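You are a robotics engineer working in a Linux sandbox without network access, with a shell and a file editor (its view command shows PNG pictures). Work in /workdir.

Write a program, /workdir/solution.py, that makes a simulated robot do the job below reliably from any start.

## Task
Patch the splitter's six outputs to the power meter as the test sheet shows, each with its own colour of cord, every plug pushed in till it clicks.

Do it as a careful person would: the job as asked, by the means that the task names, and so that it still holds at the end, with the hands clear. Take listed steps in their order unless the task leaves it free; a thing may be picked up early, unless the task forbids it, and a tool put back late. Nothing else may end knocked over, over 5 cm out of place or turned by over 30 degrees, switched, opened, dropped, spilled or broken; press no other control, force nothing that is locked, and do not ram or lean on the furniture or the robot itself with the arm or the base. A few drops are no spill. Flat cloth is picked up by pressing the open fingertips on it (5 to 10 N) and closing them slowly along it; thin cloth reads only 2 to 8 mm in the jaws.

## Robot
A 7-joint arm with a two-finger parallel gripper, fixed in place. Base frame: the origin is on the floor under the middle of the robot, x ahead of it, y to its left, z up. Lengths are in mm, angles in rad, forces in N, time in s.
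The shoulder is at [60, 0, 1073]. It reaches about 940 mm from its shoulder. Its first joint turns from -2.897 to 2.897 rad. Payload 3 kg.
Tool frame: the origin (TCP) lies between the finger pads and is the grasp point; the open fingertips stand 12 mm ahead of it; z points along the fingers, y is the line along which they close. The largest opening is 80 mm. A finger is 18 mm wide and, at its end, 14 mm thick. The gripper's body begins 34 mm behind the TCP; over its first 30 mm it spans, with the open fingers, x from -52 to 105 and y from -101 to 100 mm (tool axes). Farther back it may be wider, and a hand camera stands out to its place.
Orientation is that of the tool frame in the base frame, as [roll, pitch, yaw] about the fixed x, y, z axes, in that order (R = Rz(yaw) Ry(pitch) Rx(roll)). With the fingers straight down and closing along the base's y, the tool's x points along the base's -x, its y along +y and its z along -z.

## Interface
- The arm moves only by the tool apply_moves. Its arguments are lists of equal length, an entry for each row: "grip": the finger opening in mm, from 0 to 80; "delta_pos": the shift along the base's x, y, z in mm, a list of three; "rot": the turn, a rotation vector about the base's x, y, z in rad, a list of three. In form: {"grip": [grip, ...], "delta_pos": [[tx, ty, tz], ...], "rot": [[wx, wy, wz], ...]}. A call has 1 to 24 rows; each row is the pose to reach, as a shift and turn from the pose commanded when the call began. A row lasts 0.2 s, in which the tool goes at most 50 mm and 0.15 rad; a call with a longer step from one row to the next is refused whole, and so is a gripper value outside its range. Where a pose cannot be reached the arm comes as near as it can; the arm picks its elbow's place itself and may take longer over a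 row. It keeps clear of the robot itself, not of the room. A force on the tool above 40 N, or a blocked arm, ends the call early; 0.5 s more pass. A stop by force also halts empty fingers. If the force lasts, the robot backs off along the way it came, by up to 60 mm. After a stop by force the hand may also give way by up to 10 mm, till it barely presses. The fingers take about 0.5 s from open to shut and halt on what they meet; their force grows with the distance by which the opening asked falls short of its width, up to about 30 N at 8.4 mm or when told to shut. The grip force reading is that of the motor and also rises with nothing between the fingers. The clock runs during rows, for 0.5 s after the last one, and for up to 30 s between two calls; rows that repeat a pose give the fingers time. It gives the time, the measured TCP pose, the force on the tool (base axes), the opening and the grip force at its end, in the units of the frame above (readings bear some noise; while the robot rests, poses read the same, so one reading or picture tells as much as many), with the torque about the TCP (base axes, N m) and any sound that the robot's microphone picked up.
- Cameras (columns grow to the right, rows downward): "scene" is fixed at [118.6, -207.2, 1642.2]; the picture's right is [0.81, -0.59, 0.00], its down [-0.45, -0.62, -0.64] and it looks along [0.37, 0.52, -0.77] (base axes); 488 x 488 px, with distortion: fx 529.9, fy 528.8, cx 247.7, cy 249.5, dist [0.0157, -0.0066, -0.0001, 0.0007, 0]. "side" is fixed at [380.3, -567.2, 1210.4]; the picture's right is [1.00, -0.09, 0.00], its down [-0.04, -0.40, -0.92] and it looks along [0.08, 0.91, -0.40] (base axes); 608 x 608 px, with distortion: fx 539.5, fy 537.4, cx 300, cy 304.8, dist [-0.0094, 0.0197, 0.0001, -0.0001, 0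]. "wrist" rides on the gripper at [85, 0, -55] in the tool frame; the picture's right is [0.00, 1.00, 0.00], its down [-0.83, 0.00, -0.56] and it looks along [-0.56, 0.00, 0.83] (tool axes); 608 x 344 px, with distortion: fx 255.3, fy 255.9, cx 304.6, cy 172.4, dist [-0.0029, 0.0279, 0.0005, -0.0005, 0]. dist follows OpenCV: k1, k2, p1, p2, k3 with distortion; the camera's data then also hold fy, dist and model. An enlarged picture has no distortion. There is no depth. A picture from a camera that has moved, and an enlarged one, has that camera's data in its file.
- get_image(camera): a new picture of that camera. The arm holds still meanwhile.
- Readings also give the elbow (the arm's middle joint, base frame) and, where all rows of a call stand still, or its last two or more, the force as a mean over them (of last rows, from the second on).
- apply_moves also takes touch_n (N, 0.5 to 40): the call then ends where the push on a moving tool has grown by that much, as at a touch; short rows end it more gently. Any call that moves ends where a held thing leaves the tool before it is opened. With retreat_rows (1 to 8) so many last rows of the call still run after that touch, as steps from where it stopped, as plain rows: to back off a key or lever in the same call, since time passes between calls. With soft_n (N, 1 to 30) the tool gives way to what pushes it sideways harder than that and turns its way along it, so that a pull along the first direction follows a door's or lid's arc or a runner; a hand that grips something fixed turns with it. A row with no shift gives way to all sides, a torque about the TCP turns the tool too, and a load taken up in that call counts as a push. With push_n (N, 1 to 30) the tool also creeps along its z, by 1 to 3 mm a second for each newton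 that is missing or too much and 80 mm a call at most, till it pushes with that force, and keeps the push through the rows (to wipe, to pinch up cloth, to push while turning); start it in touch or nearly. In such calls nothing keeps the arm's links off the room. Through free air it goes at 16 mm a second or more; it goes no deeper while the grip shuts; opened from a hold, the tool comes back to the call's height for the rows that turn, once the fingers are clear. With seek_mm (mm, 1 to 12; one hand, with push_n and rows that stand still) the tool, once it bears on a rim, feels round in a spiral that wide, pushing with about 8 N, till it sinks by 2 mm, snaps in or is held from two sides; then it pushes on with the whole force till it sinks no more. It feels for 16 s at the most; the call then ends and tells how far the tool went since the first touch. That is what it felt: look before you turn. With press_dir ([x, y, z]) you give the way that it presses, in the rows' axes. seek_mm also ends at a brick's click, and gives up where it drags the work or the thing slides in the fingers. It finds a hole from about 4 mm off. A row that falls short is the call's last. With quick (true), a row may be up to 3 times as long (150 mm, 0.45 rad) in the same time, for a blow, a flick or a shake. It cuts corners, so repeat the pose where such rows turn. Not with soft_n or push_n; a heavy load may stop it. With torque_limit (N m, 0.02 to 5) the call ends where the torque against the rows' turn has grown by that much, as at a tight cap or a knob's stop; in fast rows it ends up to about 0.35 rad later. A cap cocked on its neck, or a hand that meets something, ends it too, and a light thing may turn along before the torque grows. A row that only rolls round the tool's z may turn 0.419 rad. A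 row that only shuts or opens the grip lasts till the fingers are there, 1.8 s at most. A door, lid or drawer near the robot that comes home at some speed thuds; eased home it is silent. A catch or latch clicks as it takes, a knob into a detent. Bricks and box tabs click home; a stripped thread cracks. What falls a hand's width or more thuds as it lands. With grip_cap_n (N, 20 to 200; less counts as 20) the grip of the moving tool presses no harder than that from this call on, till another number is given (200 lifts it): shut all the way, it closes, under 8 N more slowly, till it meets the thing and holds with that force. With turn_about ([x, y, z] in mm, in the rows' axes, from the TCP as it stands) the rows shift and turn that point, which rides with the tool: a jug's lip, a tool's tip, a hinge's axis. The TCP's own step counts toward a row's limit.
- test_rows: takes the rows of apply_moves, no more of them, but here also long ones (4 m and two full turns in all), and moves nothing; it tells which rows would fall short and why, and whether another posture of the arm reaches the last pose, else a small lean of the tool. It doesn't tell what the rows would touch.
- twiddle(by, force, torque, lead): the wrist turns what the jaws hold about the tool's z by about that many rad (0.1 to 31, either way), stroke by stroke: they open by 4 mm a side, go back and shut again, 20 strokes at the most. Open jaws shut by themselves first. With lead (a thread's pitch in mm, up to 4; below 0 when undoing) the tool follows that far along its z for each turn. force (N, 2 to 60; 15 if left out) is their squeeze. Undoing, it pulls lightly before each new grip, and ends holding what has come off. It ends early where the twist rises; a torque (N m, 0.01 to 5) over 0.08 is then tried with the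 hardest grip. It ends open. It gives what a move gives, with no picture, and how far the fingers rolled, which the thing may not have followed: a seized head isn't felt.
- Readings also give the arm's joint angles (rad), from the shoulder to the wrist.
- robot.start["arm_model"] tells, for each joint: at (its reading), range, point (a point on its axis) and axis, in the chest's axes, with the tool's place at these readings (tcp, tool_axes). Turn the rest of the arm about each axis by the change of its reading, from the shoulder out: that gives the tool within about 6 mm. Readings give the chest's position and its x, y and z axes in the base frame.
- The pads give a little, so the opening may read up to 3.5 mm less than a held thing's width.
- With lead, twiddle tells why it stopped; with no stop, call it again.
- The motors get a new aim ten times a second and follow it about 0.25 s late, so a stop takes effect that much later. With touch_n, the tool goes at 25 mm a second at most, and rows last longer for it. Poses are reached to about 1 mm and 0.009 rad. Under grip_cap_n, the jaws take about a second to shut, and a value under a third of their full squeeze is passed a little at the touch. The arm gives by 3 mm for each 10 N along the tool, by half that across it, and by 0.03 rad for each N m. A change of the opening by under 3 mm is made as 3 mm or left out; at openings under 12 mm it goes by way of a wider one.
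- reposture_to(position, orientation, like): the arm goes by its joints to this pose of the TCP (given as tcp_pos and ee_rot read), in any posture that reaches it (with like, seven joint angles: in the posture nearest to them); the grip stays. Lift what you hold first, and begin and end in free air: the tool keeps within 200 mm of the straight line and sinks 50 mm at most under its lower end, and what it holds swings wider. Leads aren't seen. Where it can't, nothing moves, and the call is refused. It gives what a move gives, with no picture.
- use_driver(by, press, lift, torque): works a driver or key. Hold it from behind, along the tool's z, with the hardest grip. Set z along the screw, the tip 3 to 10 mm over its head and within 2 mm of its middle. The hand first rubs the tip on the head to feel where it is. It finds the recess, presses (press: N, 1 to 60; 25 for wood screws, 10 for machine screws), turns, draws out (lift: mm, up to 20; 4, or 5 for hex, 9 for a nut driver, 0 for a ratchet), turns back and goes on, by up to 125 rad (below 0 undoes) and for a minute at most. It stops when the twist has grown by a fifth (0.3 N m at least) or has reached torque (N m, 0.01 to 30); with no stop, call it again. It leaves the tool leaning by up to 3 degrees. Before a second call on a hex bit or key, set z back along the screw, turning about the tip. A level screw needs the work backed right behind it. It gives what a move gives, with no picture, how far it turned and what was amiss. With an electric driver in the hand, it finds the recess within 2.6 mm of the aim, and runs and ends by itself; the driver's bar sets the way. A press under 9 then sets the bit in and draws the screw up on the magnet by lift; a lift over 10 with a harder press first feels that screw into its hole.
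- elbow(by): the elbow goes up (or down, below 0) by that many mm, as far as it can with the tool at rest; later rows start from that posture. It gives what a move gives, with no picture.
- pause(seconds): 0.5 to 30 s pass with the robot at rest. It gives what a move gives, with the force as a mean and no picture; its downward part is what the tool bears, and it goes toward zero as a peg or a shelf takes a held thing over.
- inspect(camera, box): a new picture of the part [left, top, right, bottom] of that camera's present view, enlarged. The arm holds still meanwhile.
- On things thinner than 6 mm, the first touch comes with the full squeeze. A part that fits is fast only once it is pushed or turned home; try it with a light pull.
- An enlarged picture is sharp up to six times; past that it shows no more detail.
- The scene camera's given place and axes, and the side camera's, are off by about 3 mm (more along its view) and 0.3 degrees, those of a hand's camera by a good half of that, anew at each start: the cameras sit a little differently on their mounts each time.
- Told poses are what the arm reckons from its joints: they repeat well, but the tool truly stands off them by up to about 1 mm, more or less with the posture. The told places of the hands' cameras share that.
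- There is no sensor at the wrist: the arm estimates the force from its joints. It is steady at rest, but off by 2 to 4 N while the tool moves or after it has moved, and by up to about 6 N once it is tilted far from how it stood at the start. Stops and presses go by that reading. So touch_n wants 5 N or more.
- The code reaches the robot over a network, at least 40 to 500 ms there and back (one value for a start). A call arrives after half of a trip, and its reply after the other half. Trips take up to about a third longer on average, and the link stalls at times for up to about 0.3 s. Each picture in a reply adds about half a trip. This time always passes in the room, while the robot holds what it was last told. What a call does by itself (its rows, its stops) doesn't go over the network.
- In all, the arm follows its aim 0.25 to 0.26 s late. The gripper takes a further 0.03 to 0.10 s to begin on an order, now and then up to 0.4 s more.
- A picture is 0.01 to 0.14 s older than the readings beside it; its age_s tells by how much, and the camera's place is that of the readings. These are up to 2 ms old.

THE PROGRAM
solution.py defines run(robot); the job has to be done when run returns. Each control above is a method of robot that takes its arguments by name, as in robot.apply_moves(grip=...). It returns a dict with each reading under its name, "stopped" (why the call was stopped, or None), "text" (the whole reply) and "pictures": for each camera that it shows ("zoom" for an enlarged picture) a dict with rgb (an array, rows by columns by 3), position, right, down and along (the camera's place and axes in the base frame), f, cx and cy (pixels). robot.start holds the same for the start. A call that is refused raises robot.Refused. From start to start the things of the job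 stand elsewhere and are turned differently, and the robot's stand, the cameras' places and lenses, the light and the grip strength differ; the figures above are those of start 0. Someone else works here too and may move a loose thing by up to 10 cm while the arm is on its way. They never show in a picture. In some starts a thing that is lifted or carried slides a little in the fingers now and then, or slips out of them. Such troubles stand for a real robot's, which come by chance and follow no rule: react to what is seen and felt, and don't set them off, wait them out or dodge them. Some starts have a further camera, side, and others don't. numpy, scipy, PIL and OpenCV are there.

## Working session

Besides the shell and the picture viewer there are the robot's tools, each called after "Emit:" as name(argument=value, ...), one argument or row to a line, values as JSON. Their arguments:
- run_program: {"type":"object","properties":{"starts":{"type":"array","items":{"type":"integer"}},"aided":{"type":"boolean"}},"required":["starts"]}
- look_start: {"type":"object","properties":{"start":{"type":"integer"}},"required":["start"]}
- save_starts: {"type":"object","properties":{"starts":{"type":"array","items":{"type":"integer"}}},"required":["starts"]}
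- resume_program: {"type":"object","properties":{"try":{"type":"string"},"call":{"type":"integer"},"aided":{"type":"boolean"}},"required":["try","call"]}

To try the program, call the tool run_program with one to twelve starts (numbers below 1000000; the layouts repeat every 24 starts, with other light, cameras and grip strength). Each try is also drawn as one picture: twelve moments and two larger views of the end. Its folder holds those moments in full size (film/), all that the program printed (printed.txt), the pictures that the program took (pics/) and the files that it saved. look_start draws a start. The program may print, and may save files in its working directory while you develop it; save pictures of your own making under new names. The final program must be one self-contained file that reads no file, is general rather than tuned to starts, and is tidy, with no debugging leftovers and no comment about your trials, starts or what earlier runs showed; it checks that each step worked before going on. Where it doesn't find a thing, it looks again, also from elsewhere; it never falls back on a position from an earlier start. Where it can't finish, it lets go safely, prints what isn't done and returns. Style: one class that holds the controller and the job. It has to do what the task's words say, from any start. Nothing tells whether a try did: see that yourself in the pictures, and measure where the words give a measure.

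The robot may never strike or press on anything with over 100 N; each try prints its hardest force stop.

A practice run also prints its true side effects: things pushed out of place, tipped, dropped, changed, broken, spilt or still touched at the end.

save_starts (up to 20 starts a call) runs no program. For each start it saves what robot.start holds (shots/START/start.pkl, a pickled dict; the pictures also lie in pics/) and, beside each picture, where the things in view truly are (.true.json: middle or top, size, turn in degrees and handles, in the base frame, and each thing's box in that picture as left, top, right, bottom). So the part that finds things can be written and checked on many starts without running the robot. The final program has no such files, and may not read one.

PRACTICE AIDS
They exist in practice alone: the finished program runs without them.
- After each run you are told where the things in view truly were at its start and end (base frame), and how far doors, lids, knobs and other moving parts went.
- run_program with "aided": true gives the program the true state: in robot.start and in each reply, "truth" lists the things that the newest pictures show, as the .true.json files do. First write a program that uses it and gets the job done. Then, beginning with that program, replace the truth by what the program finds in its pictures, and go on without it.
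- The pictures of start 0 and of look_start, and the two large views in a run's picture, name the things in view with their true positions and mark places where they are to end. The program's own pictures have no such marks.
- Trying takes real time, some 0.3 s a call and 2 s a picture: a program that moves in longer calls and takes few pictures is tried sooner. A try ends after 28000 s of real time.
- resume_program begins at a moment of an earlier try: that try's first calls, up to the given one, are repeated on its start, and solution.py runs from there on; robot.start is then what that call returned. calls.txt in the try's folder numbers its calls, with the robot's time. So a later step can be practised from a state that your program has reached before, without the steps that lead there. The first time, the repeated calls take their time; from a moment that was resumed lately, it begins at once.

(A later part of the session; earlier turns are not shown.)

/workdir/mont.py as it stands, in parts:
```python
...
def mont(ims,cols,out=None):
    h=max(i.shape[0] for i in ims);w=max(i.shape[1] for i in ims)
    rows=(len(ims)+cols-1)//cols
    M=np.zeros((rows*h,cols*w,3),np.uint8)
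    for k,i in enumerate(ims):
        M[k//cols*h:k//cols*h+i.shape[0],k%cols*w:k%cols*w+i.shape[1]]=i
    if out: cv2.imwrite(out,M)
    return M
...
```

```bash
cd /workdir && sed -n 800,1200p main.py; for f in off.py mk.py pm.py last.py stats.py; do echo "--- $f"; cat $f; done; nproc; free -g
```

```text
            return False
        hand, heading = spot
        floor = self.tip_drop(hold.lean)
        print('relay', plug.colour, hold.distance, round(hold.cost), hand.round(), round(np.degrees(heading)))
        self.grip = self.OPENING if hold.distance < 0 else 16.0
        if not self.come_over(self.at_height(hold.point, floor), hold.heading, hold.lean,
                              [(self.at_height(hand, floor + 5), heading, hold.lean)]):
            return False
        self.lower(hold.point, hold.heading, hold.lean, self.OVER_CORDS if hold.distance < 0 else 0)
        self.set_grip(0.0)
        back = self.pos - self.ahead(hold.along) * (35 if self.is_crossed(plug) else 5)
        if self.clearance(back, hold.heading, hold.lean) < 3:
            back = self.pos
        path = [(back + UP * 6, hold.heading), (self.at_height((back + hand) / 2, floor + 30), None),
                (self.at_height(hand, floor + 22), heading)]
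        for pos, facing in path:
            if facing is None:
                facing = hold.heading + self.wrap(heading - hold.heading) / 2
            if self.clearance(pos, facing, hold.lean) < 3 or not self.drag(pos, facing):
                break
        self.put_down()
        plug.centre = self.at_height(self.pos, self.PLUG_AXIS) + self.ahead(
            hold.along + self.heading - hold.heading) * hold.distance
        return True

    def put_down(self):
        """Lower what the fingers hold to the table, let go and rise."""
        if self.clearance(self.at_height(self.pos, 20), self.heading, self.lean) > 2:
            self.move(self.at_height(self.pos, self.tip_drop(self.lean) + 5), step=6, touch_n=7)
        self.set_grip(self.OPENING)
        self.rise()

    def rake(self, plug):
        """Hook the shut fingertips behind a cord that lies against a box and draw it out."""
        box = min(self.boxes, key=lambda box: np.linalg.norm(box.centre - plug.centre))
        line = [(-7.0, plug.centre + self.ahead(plug.heading) * 7, plug.heading)] + plug.cord
        points = np.array([point for _, point, _ in line])
        widths = np.array([4.5 if distance < 5 else 3.0 if distance < 25 else 1.5 for distance, _, _ in line])
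        floor = self.tip_drop(self.LEAN)
        options = []
        for distance, point, _ in line:
            heading = min(self.boxes, key=lambda box: np.linalg.norm(box.centre - point)).heading
            forward = self.ahead(heading)
            beside = abs((points - point) @ self.right(heading)) < 17
            edge = np.max(((points - point) @ forward + widths)[beside])
            for gap in (8, 5, 2.5, -3):
                pos = self.at_height(point + forward * (edge + gap + 2.6), floor)
                if (edge < 25 and self.in_reach(pos, heading, self.LEAN)
                        and self.clearance(pos, heading, self.LEAN) > 1.5):
                    cost = abs(distance - 55) + {8: 0, 5: 10, 2.5: 45, -3: 150 + 3 * abs(distance + 7)}[gap]
                    options.append((cost, distance, gap, pos, heading))
                    break
        if not options:
            return False
        _, distance, gap, pos, heading = min(options, key=lambda option: option[0])
        front = (box.centre - pos) @ self.ahead(box.heading)
        stroke = np.clip(135 - front + max(distance - 55, 0) / 2, 45, 150) if gap > 0 else 30
        end = pos - self.ahead(heading) * stroke
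        print('rake', plug.colour, distance, gap, round(front), round(stroke))
        self.grip = 0.0
        if not self.come_over(pos, heading, self.LEAN, [(end, heading, self.LEAN)]):
            return False
        height = self.lower(pos, heading, self.LEAN)
        if height > 1.8:
            self.rows([-UP * 1.0] * 2)
            self.rows(np.outer(np.arange(1, 9), -self.ahead(heading) * 2.5))
            height = self.lower(self.pos + self.ahead(heading) * 12, heading, self.LEAN) if False else height
        self.drag(self.at_height(end, floor + min(height, 1.0) + 0.6))
        self.move(self.pos + self.ahead(heading) * 4 + UP * 12)
        self.rise()
        plug.centre = plug.centre - self.ahead(heading) * stroke * 0.7
        return True

    # ------------------------------------------------------------------ plugging in

    def holding(self):
        return 6.8 < self.reply['grip_width'] < 9.4

    def pick(self, plug, high, then):
        """Take a plug by its body; returns where its nose is from the TCP (ahead, down), or None."""
        offset = 1.5 if high else 0.0
        point = plug.centre + self.ahead(plug.heading) * offset
        self.grip = self.OPENING
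        if not self.come_over(self.at_height(point, self.tip_drop(self.LEAN)), plug.heading, self.LEAN, then):
            return None
        height = self.lower(point, plug.heading, self.LEAN, self.OVER_CORDS if high else 0)
        ground = self.table + (height if abs(height) < 1.8 and not high else 0)
        width = self.set_grip(0.0) if height < self.OVER_CORDS + 1.6 else 0
        print('pick', plug.colour, 'high' if high else 'deep', round(height, 1), width)
        if not width or not self.holding():
            self.set_grip(self.OPENING)
            self.rise()
            return None
        return SimpleNamespace(
            nose=self.PLUG_HALF_LENGTH - (self.pos - plug.centre) @ self.ahead(plug.heading),
            drop=self.pos[2] - ground - self.PLUG_AXIS)

    def staging(self, box, index):
        return self.at_height(self.socket(box, index) - self.ahead(box.heading) * 70, self.CARRY_HEIGHT)

    def carry(self, box, index):
        """Bring the held plug in front of its socket."""
        goal = self.staging(box, index)
        start = self.at_height(self.pos, 55)
        if self.clearance(start - self.ahead(self.heading) * 15, self.heading, self.LEAN) > 5:
            start -= self.ahead(self.heading) * 15
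        turn = self.turn_between(start, self.heading, goal, box.heading)

        def is_clear(via):
            return all(self.clearance(begin + share * (end - begin), self.heading + turn * (part + share) / 2,
                                      self.LEAN) > 6
                       for part, (begin, end) in enumerate(((start, via), (via, goal))) for share in np.linspace(0, 1, 9))

        middle = (start + goal) / 2
        detours = [middle - self.ahead(self.work_heading()) * back + UP * up
                   for back, up in ((0, 0), (30, 20), (60, 40), (90, 70))]
        via = next((via for via in detours if is_clear(via)), detours[-1])
        path = ((start, self.heading), (via, self.heading + turn / 2), (goal, box.heading))
        return all(self.drag(pos, heading, self.LEAN) and self.holding() for pos, heading in path)

    def press(self, forward, rest, limit, end):
        """Push on in small steps till the latch clicks, the force passes a limit or the hand the end."""
        for _ in range(14):
            self.rows([forward * 1.0, forward * 2.0, forward * 2.0])
            push = (rest - self.force) @ forward
            print('   press', round((self.pos - end) @ forward, 1), round(push, 1), self.reply.get('heard'))
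            if self.reply.get('heard'):
                return True
            if push > limit or (self.pos - end) @ forward > 5 or not self.holding():
                break
        return False

    def ease_off(self, forward, rest):
        self.rows([forward * ((self.force - rest) @ forward) / self.STIFFNESS] * 2)

    def insert(self, box, index, held):
        """Push the held plug into its socket till it clicks."""
        fit = self.fit_row(self.picture(), box.centre, box.heading)
        print('refit', (fit.centre - box.centre).round(1), np.degrees(fit.heading - box.heading).round(1),
              round(fit.score, 1))
        if fit.score < 5:
            return False
        self.update_box(box, fit)
        forward = self.ahead(box.heading)
        mouth = self.socket(box, index) - forward * held.nose + UP * held.drop
        end = mouth + forward * self.SOCKET_DEPTH
        self.move(mouth - forward * 12, box.heading, self.LEAN, step=12)
        if not self.settle(mouth - forward * 4, box.heading, self.LEAN, 0.5) or not self.holding():
            return False
        rest = self.force
        self.rows(np.outer([2, 4, 5, 5], forward))
        clicked = self.press(forward, rest, 13, end)
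        if not clicked and self.holding():
            self.ease_off(forward, rest)
            self.rows(np.zeros((3, 3)), push_n=10, seek_mm=4, press_dir=forward.tolist())
            print('   seek', (self.pos - end).round(1), self.reply.get('heard'), self.reply['stopped'])
            clicked = bool(self.reply.get('heard')) or self.press(forward, rest, 22, end)
        print('insert', clicked, 'lateral', round((self.pos - end) @ self.right(box.heading), 1),
              'z', round(self.pos[2] - end[2], 1))
        self.ease_off(forward, rest)
        return clicked

    def withdraw(self):
        """Let go of a seated plug and rise clear of it."""
        self.set_grip(self.OPENING)
        self.move(self.pos + UP * 18 - self.ahead(self.heading) * 8, step=10)
        self.move(self.pos + UP * 15 - self.ahead(self.heading) * 22)
        self.rise()

    def give_back(self, box):
        """Take a plug that did not go in away from its box and lay it down."""
        self.move(self.pos - self.ahead(box.heading) * 20, step=4, touch_n=10)
        self.drag(self.at_height(self.pos - self.ahead(box.heading) * 90, 60))
        self.put_down()

    def plug_in(self, plug, high):
        ends = self.open_ends(plug.colour)
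        mates = [other for other in self.loose if other.colour == plug.colour and other is not plug]
        side = self.boxes[1].centre - self.boxes[0].centre
        reference = mates[0].centre if mates else self.work_point(0, 0)
        end = ends[0] if len(ends) == 1 else int((plug.centre - reference) @ side > 0)
        box, index = self.boxes[end], self.sheet[plug.colour][end]
        seat = self.socket(box, index) - self.ahead(box.heading) * 15 + UP * 11
        held = self.pick(plug, high, [(self.staging(box, index), box.heading, self.LEAN),
                                      (seat, box.heading, self.LEAN)])
        if held is None:
            return False
        if not self.carry(box, index):
            print('carry failed', self.reply['stopped'], self.reply['grip_width'], self.force)
            self.put_down()
        elif self.insert(box, index, held):
            self.withdraw()
            self.plugged.add((plug.colour, end))
            self.loose = [other for other in self.loose if other is not plug]
            print(f'{plug.colour} plugged into the {("splitter", "meter")[end]} at {self.reply["time"]:.0f} s')
            return True
        else:
            self.give_back(box)
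        plug.centre = self.at_height(self.pos, self.PLUG_AXIS)
        return False

    # ------------------------------------------------------------------ the job

    def is_walled_in(self, plug):
        return self.clearance(self.at_height(plug.centre, self.tip_drop(self.LEAN)), plug.heading, self.LEAN) <= 5

    def next_plug(self, setbacks):
        """Plugs against a box come first, then those that slack loops of cord would soon cover."""
        heading, middle = self.work_heading(), self.work_point(0, 0)

        def rank(plug):
            offset = plug.centre - middle
            return (abs(offset @ self.right(heading)) + abs(offset @ self.ahead(heading)) / 2
                    - 1000 * self.is_walled_in(plug) + 400 * max(setbacks[plug.colour] - 3, 0))

        return min(self.loose, key=rank, default=None)

    def handle(self, plug, tries):
        """Do the next thing that a plug needs; tells whether it went in."""
        direct = self.accessible(plug.centre, plug.heading) and not self.meets_plug(plug, plug.centre, plug.heading)
        crossed, crowded = self.is_crossed(plug), self.is_crowded(plug)
        print('handle', plug.colour, plug.centre.round(1), np.degrees(plug.heading).round(), round(float(plug.likeness), 2),
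              'direct', direct, 'crossed', crossed, 'crowded', crowded, 'cord', len(plug.cord) * 5)
        if any(self.is_walled_in(other) for other in [plug]) or not direct or (crossed and tries % 4 < 3):
            hold = self.choose_hold(plug)
            if hold is None or (self.is_walled_in(plug) and hold.cost > 80) or not self.relay(plug, hold):
                self.rake(plug)
            return False
        return self.plug_in(plug, crowded or crossed)

    def patch_all(self):
        setbacks = dict.fromkeys(self.sheet, 0)
        searches = 0
        for _ in range(70):
            if len(self.plugged) == 2 * len(self.sheet):
                return
            expected = self.next_plug(setbacks)
            if expected is None:
                searches += 1
                if searches > 4:
                    return
                self.survey(close=searches > 1)
                continue
            plug = self.examine(expected)
            if plug is None:
                continue
            if self.handle(plug, setbacks[plug.colour]):
                setbacks[plug.colour] = searches = 0
            else:
                setbacks[plug.colour] += 1

    def run(self):
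        try:
            self.locate_boxes()
            self.calibrate_mount()
            self.read_sheet()
            self.make_room()
            self.survey()
            self.patch_all()
        except (RuntimeError, self.robot.Refused) as trouble:
            print('stopped:', trouble)
        self.rise()
        for box in self.boxes:
            self.face_view(box)
        print('plugged', len(self.plugged))


def run(robot):
    Patcher(robot).run()
--- off.py
"""offline helpers: a Patcher that looks at saved pictures"""
import json,pickle,glob,cv2,numpy as np,time
from types import SimpleNamespace as NS
from scipy.spatial.transform import Rotation
import main
def data(f):
    d=json.load(open(f[:-4]+'.json')); d['rgb']=cv2.imread(f)[...,::-1].copy(); return d
def mk():
    st=pickle.load(open('shots/0/start.pkl','rb')); return main.Patcher(NS(start=st,Refused=Exception))
def see(P,f,grip=80):
    d=data(f)
    if 'dist' in d:
        A=np.array([d['right'],d['down'],d['along']]); T=np.array([[0,1,0],[-.829,0,-.559],[-.559,0,.829]])
        R=Rotation.from_matrix(A.T@T); P.note(dict(tcp_pos=np.array(d['position'])-R.apply(P.CAMERA),ee_rot=R.as_euler('xyz'),force=[0,0,0],grip_width=grip))
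    return P.develop(d)
--- mk.py
import sys
s=open('/workdir/main.py').read(); s=s[:s.index('\ndef run(robot):')]
open('/workdir/solution.py','w').write(s+'\n'+open(sys.argv[1]).read())
--- pm.py
import glob,cv2,sys
from mont import mont
d=glob.glob(f'runs/{sys.argv[1]}*')[0]
fs=[glob.glob(f'{d}/pics/{int(n):03d}_*.png')[0] for n in sys.argv[2:]]
ims=[cv2.imread(f) for f in fs]
ims=[cv2.resize(i,(608,344)) if i.shape[:2]!=(344,608) else i for i in ims]
for i,f in zip(ims,fs): cv2.putText(i,f[-14:],(3,12),0,0.4,(0,255,255),1)
mont(ims,3 if len(ims)>4 else 2,'v/a.png')
--- last.py
import glob,cv2,sys
from mont import mont
d=sorted(glob.glob('runs/*'))[-1] if len(sys.argv)<3 else glob.glob(f'runs/{sys.argv[2]}*')[0]
fs=[f for f in sorted(glob.glob(d+'/pics/*.png'),key=lambda f:int(f.split('/')[-1].split('_')[0])) if 'scene' not in f and 'side' not in f][-int(sys.argv[1]):]
ims=[cv2.resize(cv2.imread(f),(608,344)) for f in fs]
for i,f in zip(ims,fs): cv2.putText(i,f[-14:],(3,12),0,0.4,(0,255,255),1)
mont(ims,3 if len(ims)>4 else 2,'v/a.png')
--- stats.py
import pickle,json,numpy as np,cv2,glob
from geo import *
from mont import mont
B=pickle.load(open('boxes.pkl','rb'))
def plugs(s):
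    P=[]
    for cam in('scene','side','wrist'):
        f=f'shots/{s}/pics/000_{cam}.true.json'
        try:T=json.load(open(f))['things']
        except: continue
        for t in T:
            if t['name'].endswith('plug'):
                if not any(p[0]==t['name'].split()[0] and np.linalg.norm(p[1]-t['centre'])<5 for p in P): P.append((t['name'].split()[0],np.array(t['centre']),np.radians(t['yaw']+90)))
    T=json.load(open(f'shots/{s}/pics/000_scene.true.json'))['things']
    for t in T:
        if t['name']=='yellow patch cord' and sum(p[0]=='yellow' for p in P)==0:
            C=np.array(t['corners']); a=C[0]; b=C[np.argmax(np.linalg.norm(C-a,axis=1))]; d=(a-b)/np.linalg.norm(a-b)
            P+= [('yellow',a+23*d,np.arctan2(d[1],d[0])),('yellow',b-23*d,np.arctan2(-d[1],-d[0]))]
    return P
def bd(p,b):
    _,c,h=b; n=np.array([np.cos(h),np.sin(h)]);t=np.array([n[1],-n[0]]); d=p[:2]-c[:2]
    return -d@n,abs(d@t)-130
if __name__=='__main__':
  for s in range(23):
    o=[];far=[]
    for c,p,h in plugs(s):
        r=np.hypot(p[0]-60,p[1]); psi=(np.degrees(h-np.arctan2(p[1],p[0]-60))+180)%360-180
        D=[bd(p,b) for b in B[s]]; f,l=min(D,key=lambda d:np.hypot(max(d[0],0),max(d[1],0)))
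        if f<108 and l<60: o.append(f"{c[:2]}{'+' if psi>0 else '-'}({f:.0f},{l:.0f})")
        if r>760 or r<330: far.append(f"{c[:2]}:{r:.0f}/{psi:.0f}")
    print(s,' '.join(o),'|',' '.join(far))
2
               total        used        free      shared  buff/cache   available
Mem:               3           0           3           0           0           3
Swap:              0           0           0
```

View /workdir/start0/pics/000_scene.png

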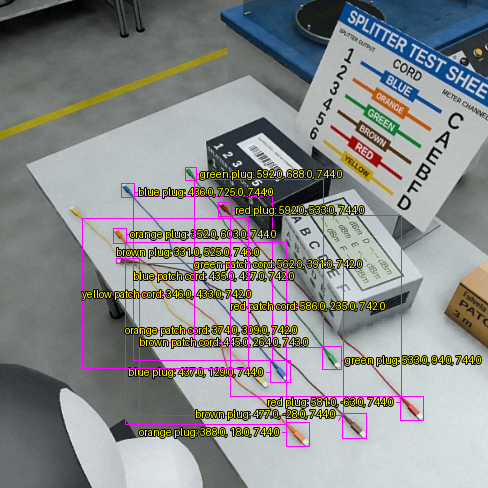

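```bash
cd /workdir && python3 stats.py; ls runs; ls runs/022_start2/pics; cat mont.py
```

```text
0 gr+(31,25) gr-(34,36) re+(29,-130) | bl:817/27 or:328/-86 gr:870/32 ye:766/28
1 bl-(38,-116) gr+(58,20) br-(61,48) re-(93,-61) | bl:850/32 or:321/-69 re:828/27 ye:271/-81
2 bl-(91,-43) gr-(32,-30) re+(32,-19) | bl:777/43
3 bl+(49,36) gr-(87,-53) | bl:788/29 gr:860/32 ye:285/-70
4 gr-(58,-21) re+(74,-64) | or:285/-82 gr:846/32 ye:315/-106
5 bl-(75,-82) gr-(57,-52) | bl:844/42 gr:797/46
6 gr-(32,-81) re+(49,-17) | or:308/-74 gr:855/36 ye:835/23
7 bl-(35,-95) gr+(16,55) gr-(59,-21) re-(99,33) ye+(84,-4) | bl:872/43 gr:848/41
8 gr-(61,-19) | bl:849/31 gr:839/37
9 gr+(28,57) gr-(29,-12) re+(48,-80) | gr:795/53 ye:761/40
10 gr+(47,-61) br+(89,46) br-(85,-18) | bl:875/29 gr:791/38 br:857/36 re:773/35
11 bl-(103,-44) gr+(37,42) gr-(35,19) re+(61,-118) | bl:837/40 gr:858/45
12 gr-(24,-71) re+(70,-126) | bl:785/42 gr:833/51
13 gr+(45,21) gr-(39,33) re+(30,-57) | bl:784/30 or:268/-84 gr:806/40 ye:808/21
14 gr+(62,-32) | bl:824/32 gr:796/54
15 bl+(92,25) gr+(25,-7) br-(108,-76) re+(66,-79) | gr:775/51 br:870/40
16 bl+(19,-22) gr-(32,-84) re+(27,36) re-(74,13) | bl:807/-55
17 bl-(96,29) gr-(32,-28) | gr:826/50
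18 bl+(107,-109) gr-(58,-22) br-(50,-40) re+(105,-70) | or:246/-93 gr:792/31 br:782/27 ye:302/-70
19 gr-(65,-45) re+(75,-6) | bl:760/31 or:257/-104 gr:773/33 ye:786/25
20 gr-(38,-55) re+(90,-68) | gr:842/53 re:771/-53 ye:762/42
21 bl-(53,-76) gr-(83,-76) re+(52,-10) | bl:845/36 gr:849/32 ye:312/-100
22 bl-(107,-116) gr+(36,-0) gr-(7,40) br-(67,-52) re+(90,21) | bl:829/35 or:318/-64 ye:807/33
002_start1
004_start0
005_start0
006_start0
007_start0
008_start0
009_start0
010_start0
011_start0
012_start0
012_start1
012_start10
012_start11
012_start2
012_start3
012_start4
012_start5
012_start6
012_start7
012_start8
012_start9
013_start12
013_start13
013_start14
013_start15
013_start16
013_start17
013_start18
013_start19
013_start20
013_start21
013_start22
013_start3
014_start0
015_start0
016_start0
017_start0
018_start0
019_start0
020_start0
021_start0
022_start14
022_start2
022_start20
022_start25
022_start27
022_start29
022_start30
022_start31
022_start32
022_start33
022_start34
022_start4
023_start4
024_start4
025_start4
026_start4
027_start4
028_start4
029_start4
030_start4
031_start4
000_scene.json
000_scene.png
000_side.json
000_side.png
000_wrist.json
000_wrist.png
002_wrist.json
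002_wrist.png
003_zoom.json
003_zoom.png
005_zoom.json
005_zoom.png
008_wrist.json
008_wrist.png
010_wrist.json
010_wrist.png
013_wrist.json
013_wrist.png
014_zoom.json
014_zoom.png
018_zoom.json
018_zoom.png
023_zoom.json
023_zoom.png
027_wrist.json
027_wrist.png
030_wrist.json
030_wrist.png
033_wrist.json
033_wrist.png
import sys,cv2,numpy as np
def mont(ims,cols,out=None):
    h=max(i.shape[0] for i in ims);w=max(i.shape[1] for i in ims)
    rows=(len(ims)+cols-1)//cols
    M=np.zeros((rows*h,cols*w,3),np.uint8)
    for k,i in enumerate(ims):
        M[k//cols*h:k//cols*h+i.shape[0],k%cols*w:k%cols*w+i.shape[1]]=i
    if out: cv2.imwrite(out,M)
    return M
if __name__=='__main__':
    ims=[]
    for f in sys.argv[3:]:
        i=cv2.imread(f); cv2.putText(i,f[-28:],(3,12),0,0.4,(0,255,255),1); ims.append(i)
    mont(ims,int(sys.argv[2]),sys.argv[1])
```

```bash
cd /workdir && python3 - <<'E'
import glob,cv2
from mont import mont
ims=[]
for s in (2,14,20,4,25,27,29,30,31,32,33,34):
    fs=sorted(glob.glob(f'runs/022_start{s}/pics/*zoom.png'))
    i=cv2.imread(fs[2]); print(s,i.shape,[f[-12:] for f in fs])
    i=cv2.resize(i,(400,444))[::-1,::-1].copy(); cv2.putText(i,str(s),(3,20),0,0.7,(0,255,255),2)
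    ims.append(i)
mont(ims,4,'v/a.png')
E
cat runs/022_start2/pics/014_zoom.json
```

```text
2 (346, 608, 3) ['003_zoom.png', '005_zoom.png', '014_zoom.png', '018_zoom.png', '023_zoom.png']
14 (346, 608, 3) ['003_zoom.png', '006_zoom.png', '014_zoom.png', '018_zoom.png', '023_zoom.png']
20 (346, 608, 3) ['003_zoom.png', '005_zoom.png', '014_zoom.png', '017_zoom.png', '022_zoom.png']
4 (346, 608, 3) ['003_zoom.png', '005_zoom.png', '014_zoom.png', '017_zoom.png', '023_zoom.png']
25 (346, 608, 3) ['004_zoom.png', '007_zoom.png', '015_zoom.png', '019_zoom.png', '024_zoom.png']
27 (346, 608, 3) ['003_zoom.png', '005_zoom.png', '014_zoom.png', '017_zoom.png', '022_zoom.png']
29 (346, 608, 3) ['003_zoom.png', '005_zoom.png', '014_zoom.png', '017_zoom.png', '023_zoom.png']
30 (346, 608, 3) ['003_zoom.png', '005_zoom.png', '014_zoom.png', '018_zoom.png', '023_zoom.png']
31 (346, 608, 3) ['003_zoom.png', '005_zoom.png', '014_zoom.png', '017_zoom.png', '022_zoom.png']
32 (346, 608, 3) ['003_zoom.png', '005_zoom.png', '014_zoom.png', '017_zoom.png', '022_zoom.png']
33 (346, 608, 3) ['003_zoom.png', '005_zoom.png', '014_zoom.png', '017_zoom.png', '022_zoom.png']
34 (346, 608, 3) ['003_zoom.png', '005_zoom.png', '014_zoom.png', '017_zoom.png', '022_zoom.png']
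{"position": [380.5, 116.6, 1158.9], "right": [0.0269, 0.9996, -0.0], "down": [0.2697, -0.0072, 0.9629], "along": [0.9626, -0.0259, -0.2698], "f": 258.2, "cx": 303.3, "cy": 173.3, "age_s": 0.017}
```

View /workdir/v/a.png

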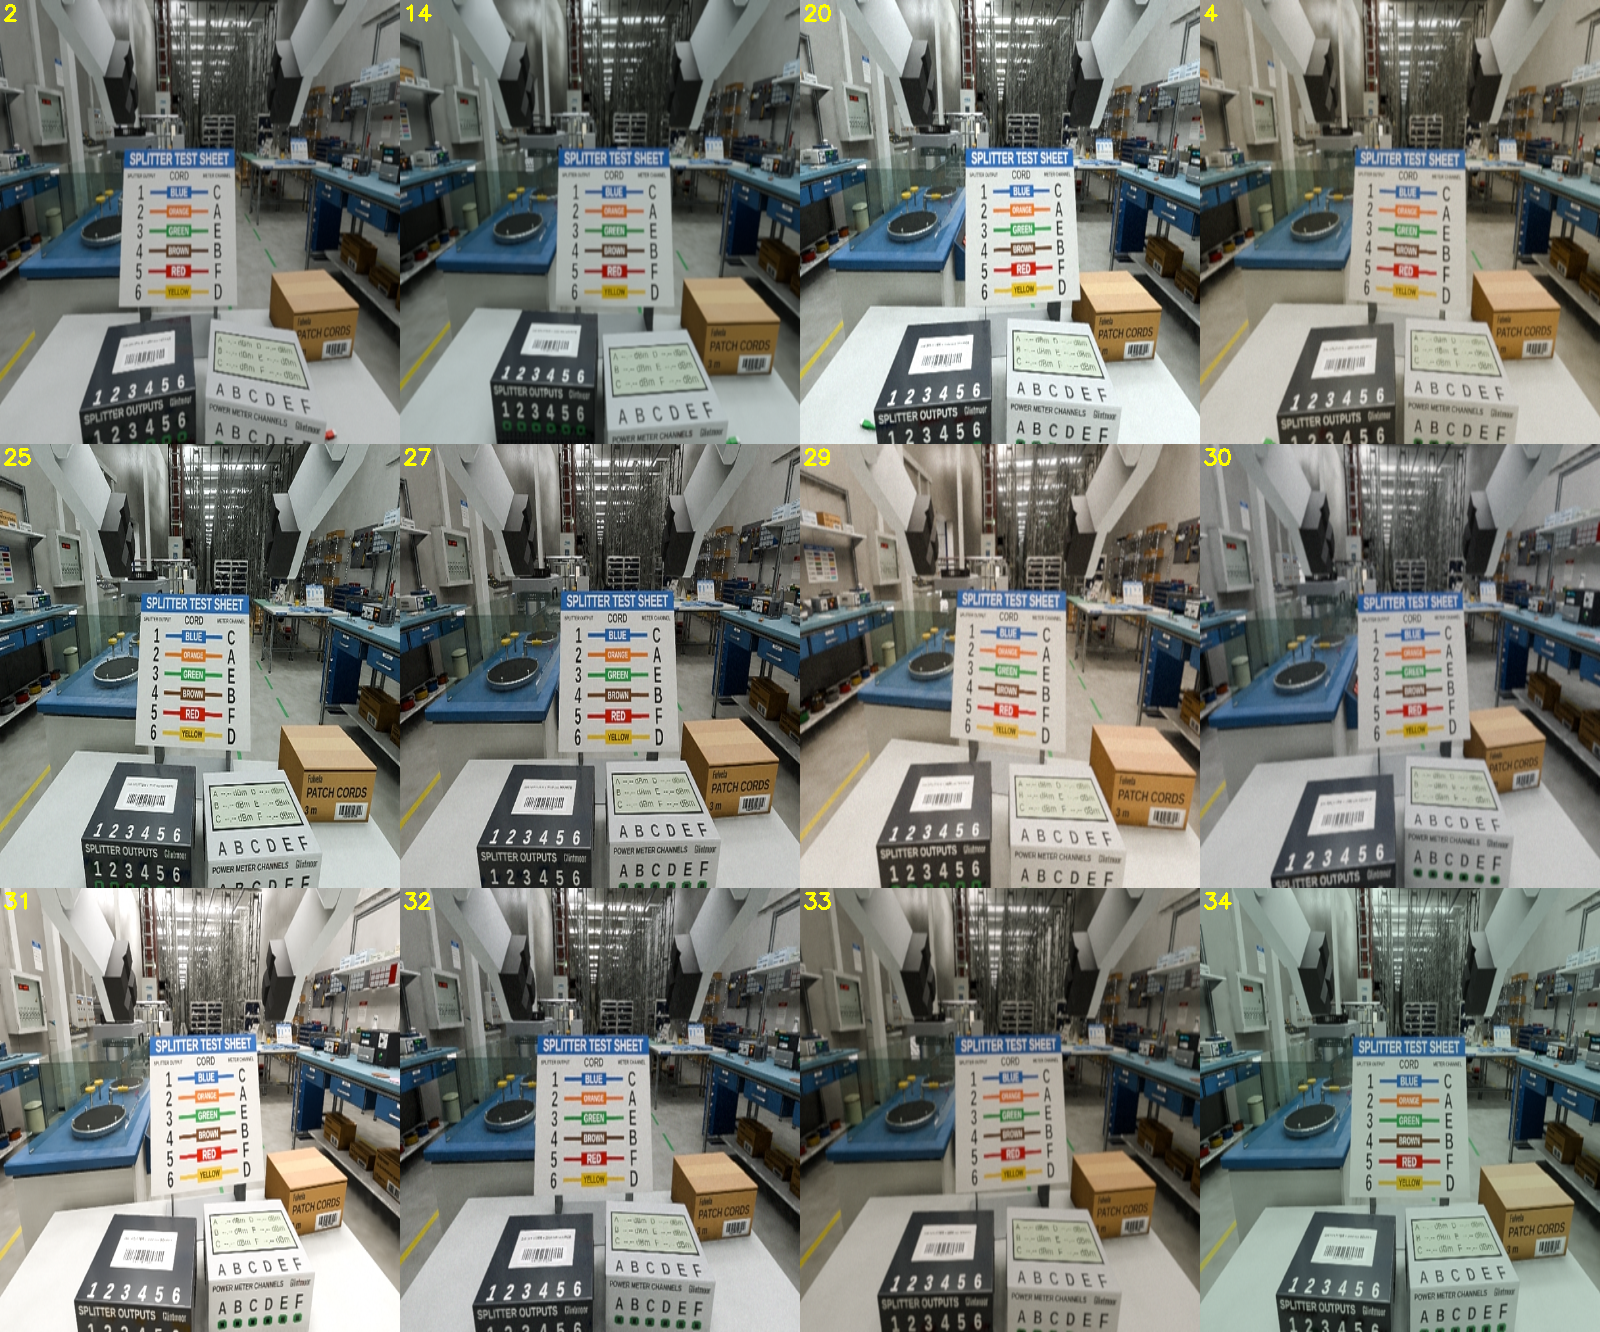

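```bash
cd /workdir && cat > sheet_t.py <<'E'
import glob,cv2,numpy as np,off
from types import SimpleNamespace
from scipy.optimize import linear_sum_assignment
from mont import mont
class S:
    def sheet_ink(self, view):
        """How much darker than the paper round it each pixel is, in its darkest channel."""
        size = int(view.matrix[0, 0] / 26) * 2 + 1
        rgb = cv2.GaussianBlur(view.rgb, (0, 0), 0.5)
        paper = cv2.morphologyEx(rgb.min(2), cv2.MORPH_CLOSE, np.ones((size, size), np.uint8))
        return rgb / np.maximum(paper, 60)[..., None]

    def find_bars(self, view):
        unit = view.matrix[0, 0] / 256
        rgb = self.sheet_ink(view)
        ink = 1 - rgb.min(2)
        mask = cv2.morphologyEx(np.uint8(ink > 0.22), cv2.MORPH_CLOSE, np.ones((1, int(2*unit)*2+1), np.uint8))
        mask = cv2.morphologyEx(mask, cv2.MORPH_OPEN, np.ones((1, int(8 * unit)*2+1), np.uint8))
        _, labels, stats, centres = cv2.connectedComponentsWithStats(mask)
        width, height = stats[:, 2] / unit, stats[:, 3] / unit
        wide = np.nonzero((width > 55) & (width < 140) & (height > 6) & (height < 0.3 * width))[0]
        self.dbg=mask
        middle = stats[:, :2] + stats[:, 2:4] / 2
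        for one in wide:
            stack = [other for other in wide if abs(middle[other, 0] - middle[one, 0]) < 12 * unit and abs(width[other] / width[one] - 1) < 0.2]
            stack.sort(key=lambda index: -middle[index, 1])
            for first in range(len(stack) - 5):
                bars = stack[first:first + 6]
                pitch = -np.diff(middle[bars, 1])
                if np.ptp(pitch) < 0.35 * pitch.mean():
                    return [np.argwhere(labels == index)[:, ::-1] for index in bars]
        return None
if __name__=='__main__':
    ims=[]
    for s in (2,14,20,4,25,27,29,30,31,32,33,34):
        P=off.mk(); fs=sorted(glob.glob(f'runs/022_start{s}/pics/*wrist.png'))
        P.gains=off.see(P,fs[1]).gains
        v=off.see(P,fs[4]); X=S(); b=X.find_bars(v)
        print(s,None if b is None else [(int(np.ptp(p[:,0])),int(np.ptp(p[:,1]))) for p in b])
        im=np.clip(v.rgb[...,::-1],0,255).astype(np.uint8); im=np.hstack([im[80:250,170:440],np.dstack([X.dbg[80:250,170:440]*255]*3)])
        ims.append(im[::-1,::-1])
    mont(ims,3,'v/a.png')
E
python3 sheet_t.py
```

```text
2 [(86, 9), (87, 9), (89, 9), (89, 10), (90, 9), (91, 11)]
14 [(87, 9), (88, 10), (88, 9), (90, 10), (91, 9), (91, 11)]
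20 [(85, 9), (86, 9), (86, 10), (87, 11), (88, 7), (88, 11)]
4 [(86, 6), (87, 10), (88, 10), (89, 10), (90, 10), (91, 11)]
25 [(85, 9), (86, 10), (87, 10), (88, 10), (89, 11), (90, 11)]
27 None
29 [(85, 10), (86, 10), (87, 10), (87, 10), (88, 10), (88, 11)]
30 [(82, 9), (83, 9), (83, 10), (85, 9), (85, 9), (86, 10)]
31 [(84, 9), (84, 10), (85, 9), (86, 10), (87, 10), (87, 11)]
32 [(88, 9), (89, 10), (90, 10), (90, 11), (91, 10), (93, 10)]
33 [(84, 9), (84, 10), (85, 9), (85, 10), (86, 11), (88, 11)]
34 [(89, 10), (89, 10), (91, 6), (91, 10), (92, 7), (93, 11)]
```

View /workdir/v/a.png

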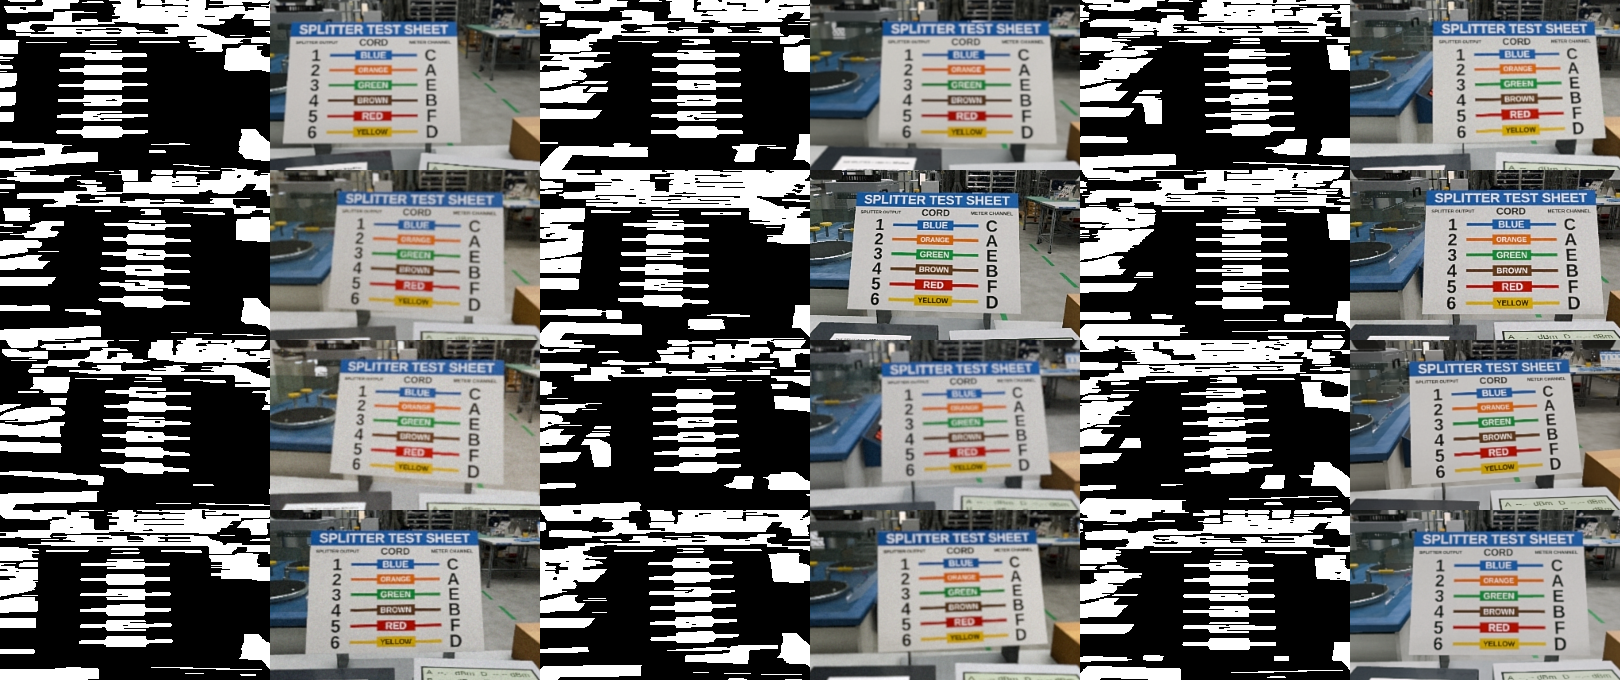

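```bash
cd /workdir && cat > sheet_t.py <<'E'
import glob,cv2,numpy as np,off,main
from types import SimpleNamespace
from scipy.optimize import linear_sum_assignment
from mont import mont
class S(main.Patcher):
    @staticmethod
    def against_paper(view):
        """A picture of the sheet, given against the white of its paper."""
        size = int(view.matrix[0, 0] / 26) * 2 + 1
        paper = cv2.morphologyEx(cv2.blur(view.rgb.min(2), (3, 3)), cv2.MORPH_CLOSE, np.ones((size, size), np.uint8))
        return view.rgb / np.maximum(paper, 60)[..., None]

    def find_bars(self, view):
        """The pixels of the left and right ends of the sheet's six bars, top row first; None if unseen."""
        unit = view.matrix[0, 0] / 256
        mask = np.uint8(self.against_paper(view).min(2) < 0.78)
        for step, length in ((cv2.MORPH_CLOSE, 2), (cv2.MORPH_OPEN, 8)):
            mask = cv2.morphologyEx(mask, step, np.ones((1, int(length * unit) * 2 + 1), np.uint8))
        _, labels, stats, centres = cv2.connectedComponentsWithStats(mask)
        width = stats[:, cv2.CC_STAT_WIDTH] / unit
        wide = np.nonzero((width > 55) & (width < 150) & (stats[:, cv2.CC_STAT_HEIGHT] / unit < 0.3 * width))[0]
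        for one in wide:
            stack = wide[(abs(centres[wide, 0] - centres[one, 0]) < 14 * unit) & (abs(width[wide] / width[one] - 1) < 0.2)]
            stack = stack[np.argsort(-centres[stack, 1])]
            for bars in (stack[first:first + 6] for first in range(len(stack) - 5)):
                pitch = -np.diff(centres[bars, 1])
                if np.ptp(pitch) < 0.5 * pitch.mean():
                    pixels = [np.argwhere(labels == bar)[:, ::-1] for bar in bars]
                    return np.array([[bar[abs(bar[:, 0] - end) < 4 * unit].mean(0)
                                      for end in (bar[:, 0].max(), bar[:, 0].min())] for bar in pixels])
        return None

    @staticmethod
    def glyph_likeness(ink, glyph):
        """How well a character matches somewhere in a patch of ink."""
        drawn = cv2.putText(np.zeros((160, 160), np.uint8), glyph, (20, 130), cv2.FONT_HERSHEY_SIMPLEX, 4, 255, 14)
        left, top, wide, high = cv2.boundingRect(drawn)
        drawn = drawn[top:top + high, left:left + wide].astype(np.float32)
        shapes = [np.pad(cv2.resize(drawn, (round(height * stretch * wide / high), height), interpolation=cv2.INTER_AREA), 3)
                  for height in (19, 21, 23, 25) for stretch in (0.8, 0.95, 1.1)]
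        return max(cv2.matchTemplate(ink, cv2.GaussianBlur(shape, (0, 0), 1), cv2.TM_CCOEFF_NORMED).max() for shape in shapes)

    def decipher(self, view, bars):
        """Colour -> (splitter socket, meter socket), and how well the worst character matched."""
        plan = np.float32([[(60, 30 + 32 * row), (230, 30 + 32 * row)] for row in range(6)])
        warp, _ = cv2.findHomography(bars.reshape(-1, 2), plan.reshape(-1, 2))
        sheet = cv2.warpPerspective(self.against_paper(view), warp, (290, 220))
        rows = [sheet[10 + 32 * row:51 + 32 * row] for row in range(6)]
        self.dbg=sheet
        inks = np.array([np.median(np.sort(row[12:29, 110:180].reshape(-1, 3), 0)[:1], 0) for row in rows])
        pix = [row[12:29, 110:180].reshape(-1, 3) for row in rows]
        inks = np.array([p[np.ptp(p,axis=1)>=np.percentile(np.ptp(p,axis=1),70)].mean(0) for p in pix])
        tints = self.tints(inks)
        scores = [np.array(list(tints.values())).T]
        for glyphs, columns in (('123456', slice(8, 56)), ('ABCDEF', slice(236, 284))):
            scores.append(np.array([[self.glyph_likeness(1 - row[:, columns].mean(2), glyph) for glyph in glyphs] for row in rows]))
        picks = [linear_sum_assignment(-score)[1] for score in scores]
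        out=[]
        for sc,p in zip(scores,picks):
            own=sc[np.arange(6),p]; sw=own[:,None]+own[None]-sc[:,p]-sc[:,p].T+9*np.eye(6)
            out.append((round(float(own.min()),2),round(float(sw.min()),2)))
        return {list(tints)[colour]: (int(output), int(channel)) for colour, output, channel in zip(*picks)},out
if __name__=='__main__':
    ims=[]
    good={'blue': (0, 2), 'orange': (1, 0), 'green': (2, 4), 'brown': (3, 1), 'red': (4, 5),'yellow': (5, 3)}
    for s in (2,14,20,4,25,27,29,30,31,32,33,34):
        P=off.mk(); fs=sorted(glob.glob(f'runs/022_start{s}/pics/*wrist.png'))
        P.gains=off.see(P,fs[1]).gains; P.__class__=S
        v=off.see(P,fs[4]); b=P.find_bars(v)
        if b is None: print(s,None); continue
        r,o=P.decipher(v,b); print(s,r==good,o)
        ims.append(np.clip(P.dbg[...,::-1]*220,0,255).astype(np.uint8))
    mont(ims,4,'v/a.png')
E
python3 sheet_t.py
```

```text
2 True [(0.64, 1.47), (0.82, 0.2), (0.92, 0.31)]
14 True [(0.52, 1.26), (0.84, 0.19), (0.91, 0.32)]
20 True [(0.71, 1.55), (0.82, 0.19), (0.91, 0.3)]
4 True [(0.72, 1.47), (0.82, 0.17), (0.88, 0.28)]
25 True [(0.8, 1.59), (0.79, 0.22), (0.9, 0.31)]
27 True [(0.87, 1.71), (0.8, 0.18), (0.9, 0.28)]
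29 None
30 True [(0.52, 1.32), (0.83, 0.19), (0.88, 0.27)]
31 True [(0.78, 1.66), (0.82, 0.2), (0.93, 0.29)]
32 True [(0.67, 1.55), (0.82, 0.22), (0.91, 0.33)]
33 True [(0.59, 1.31), (0.83, 0.2), (0.89, 0.27)]
34 True [(0.64, 1.49), (0.84, 0.17), (0.89, 0.3)]
```

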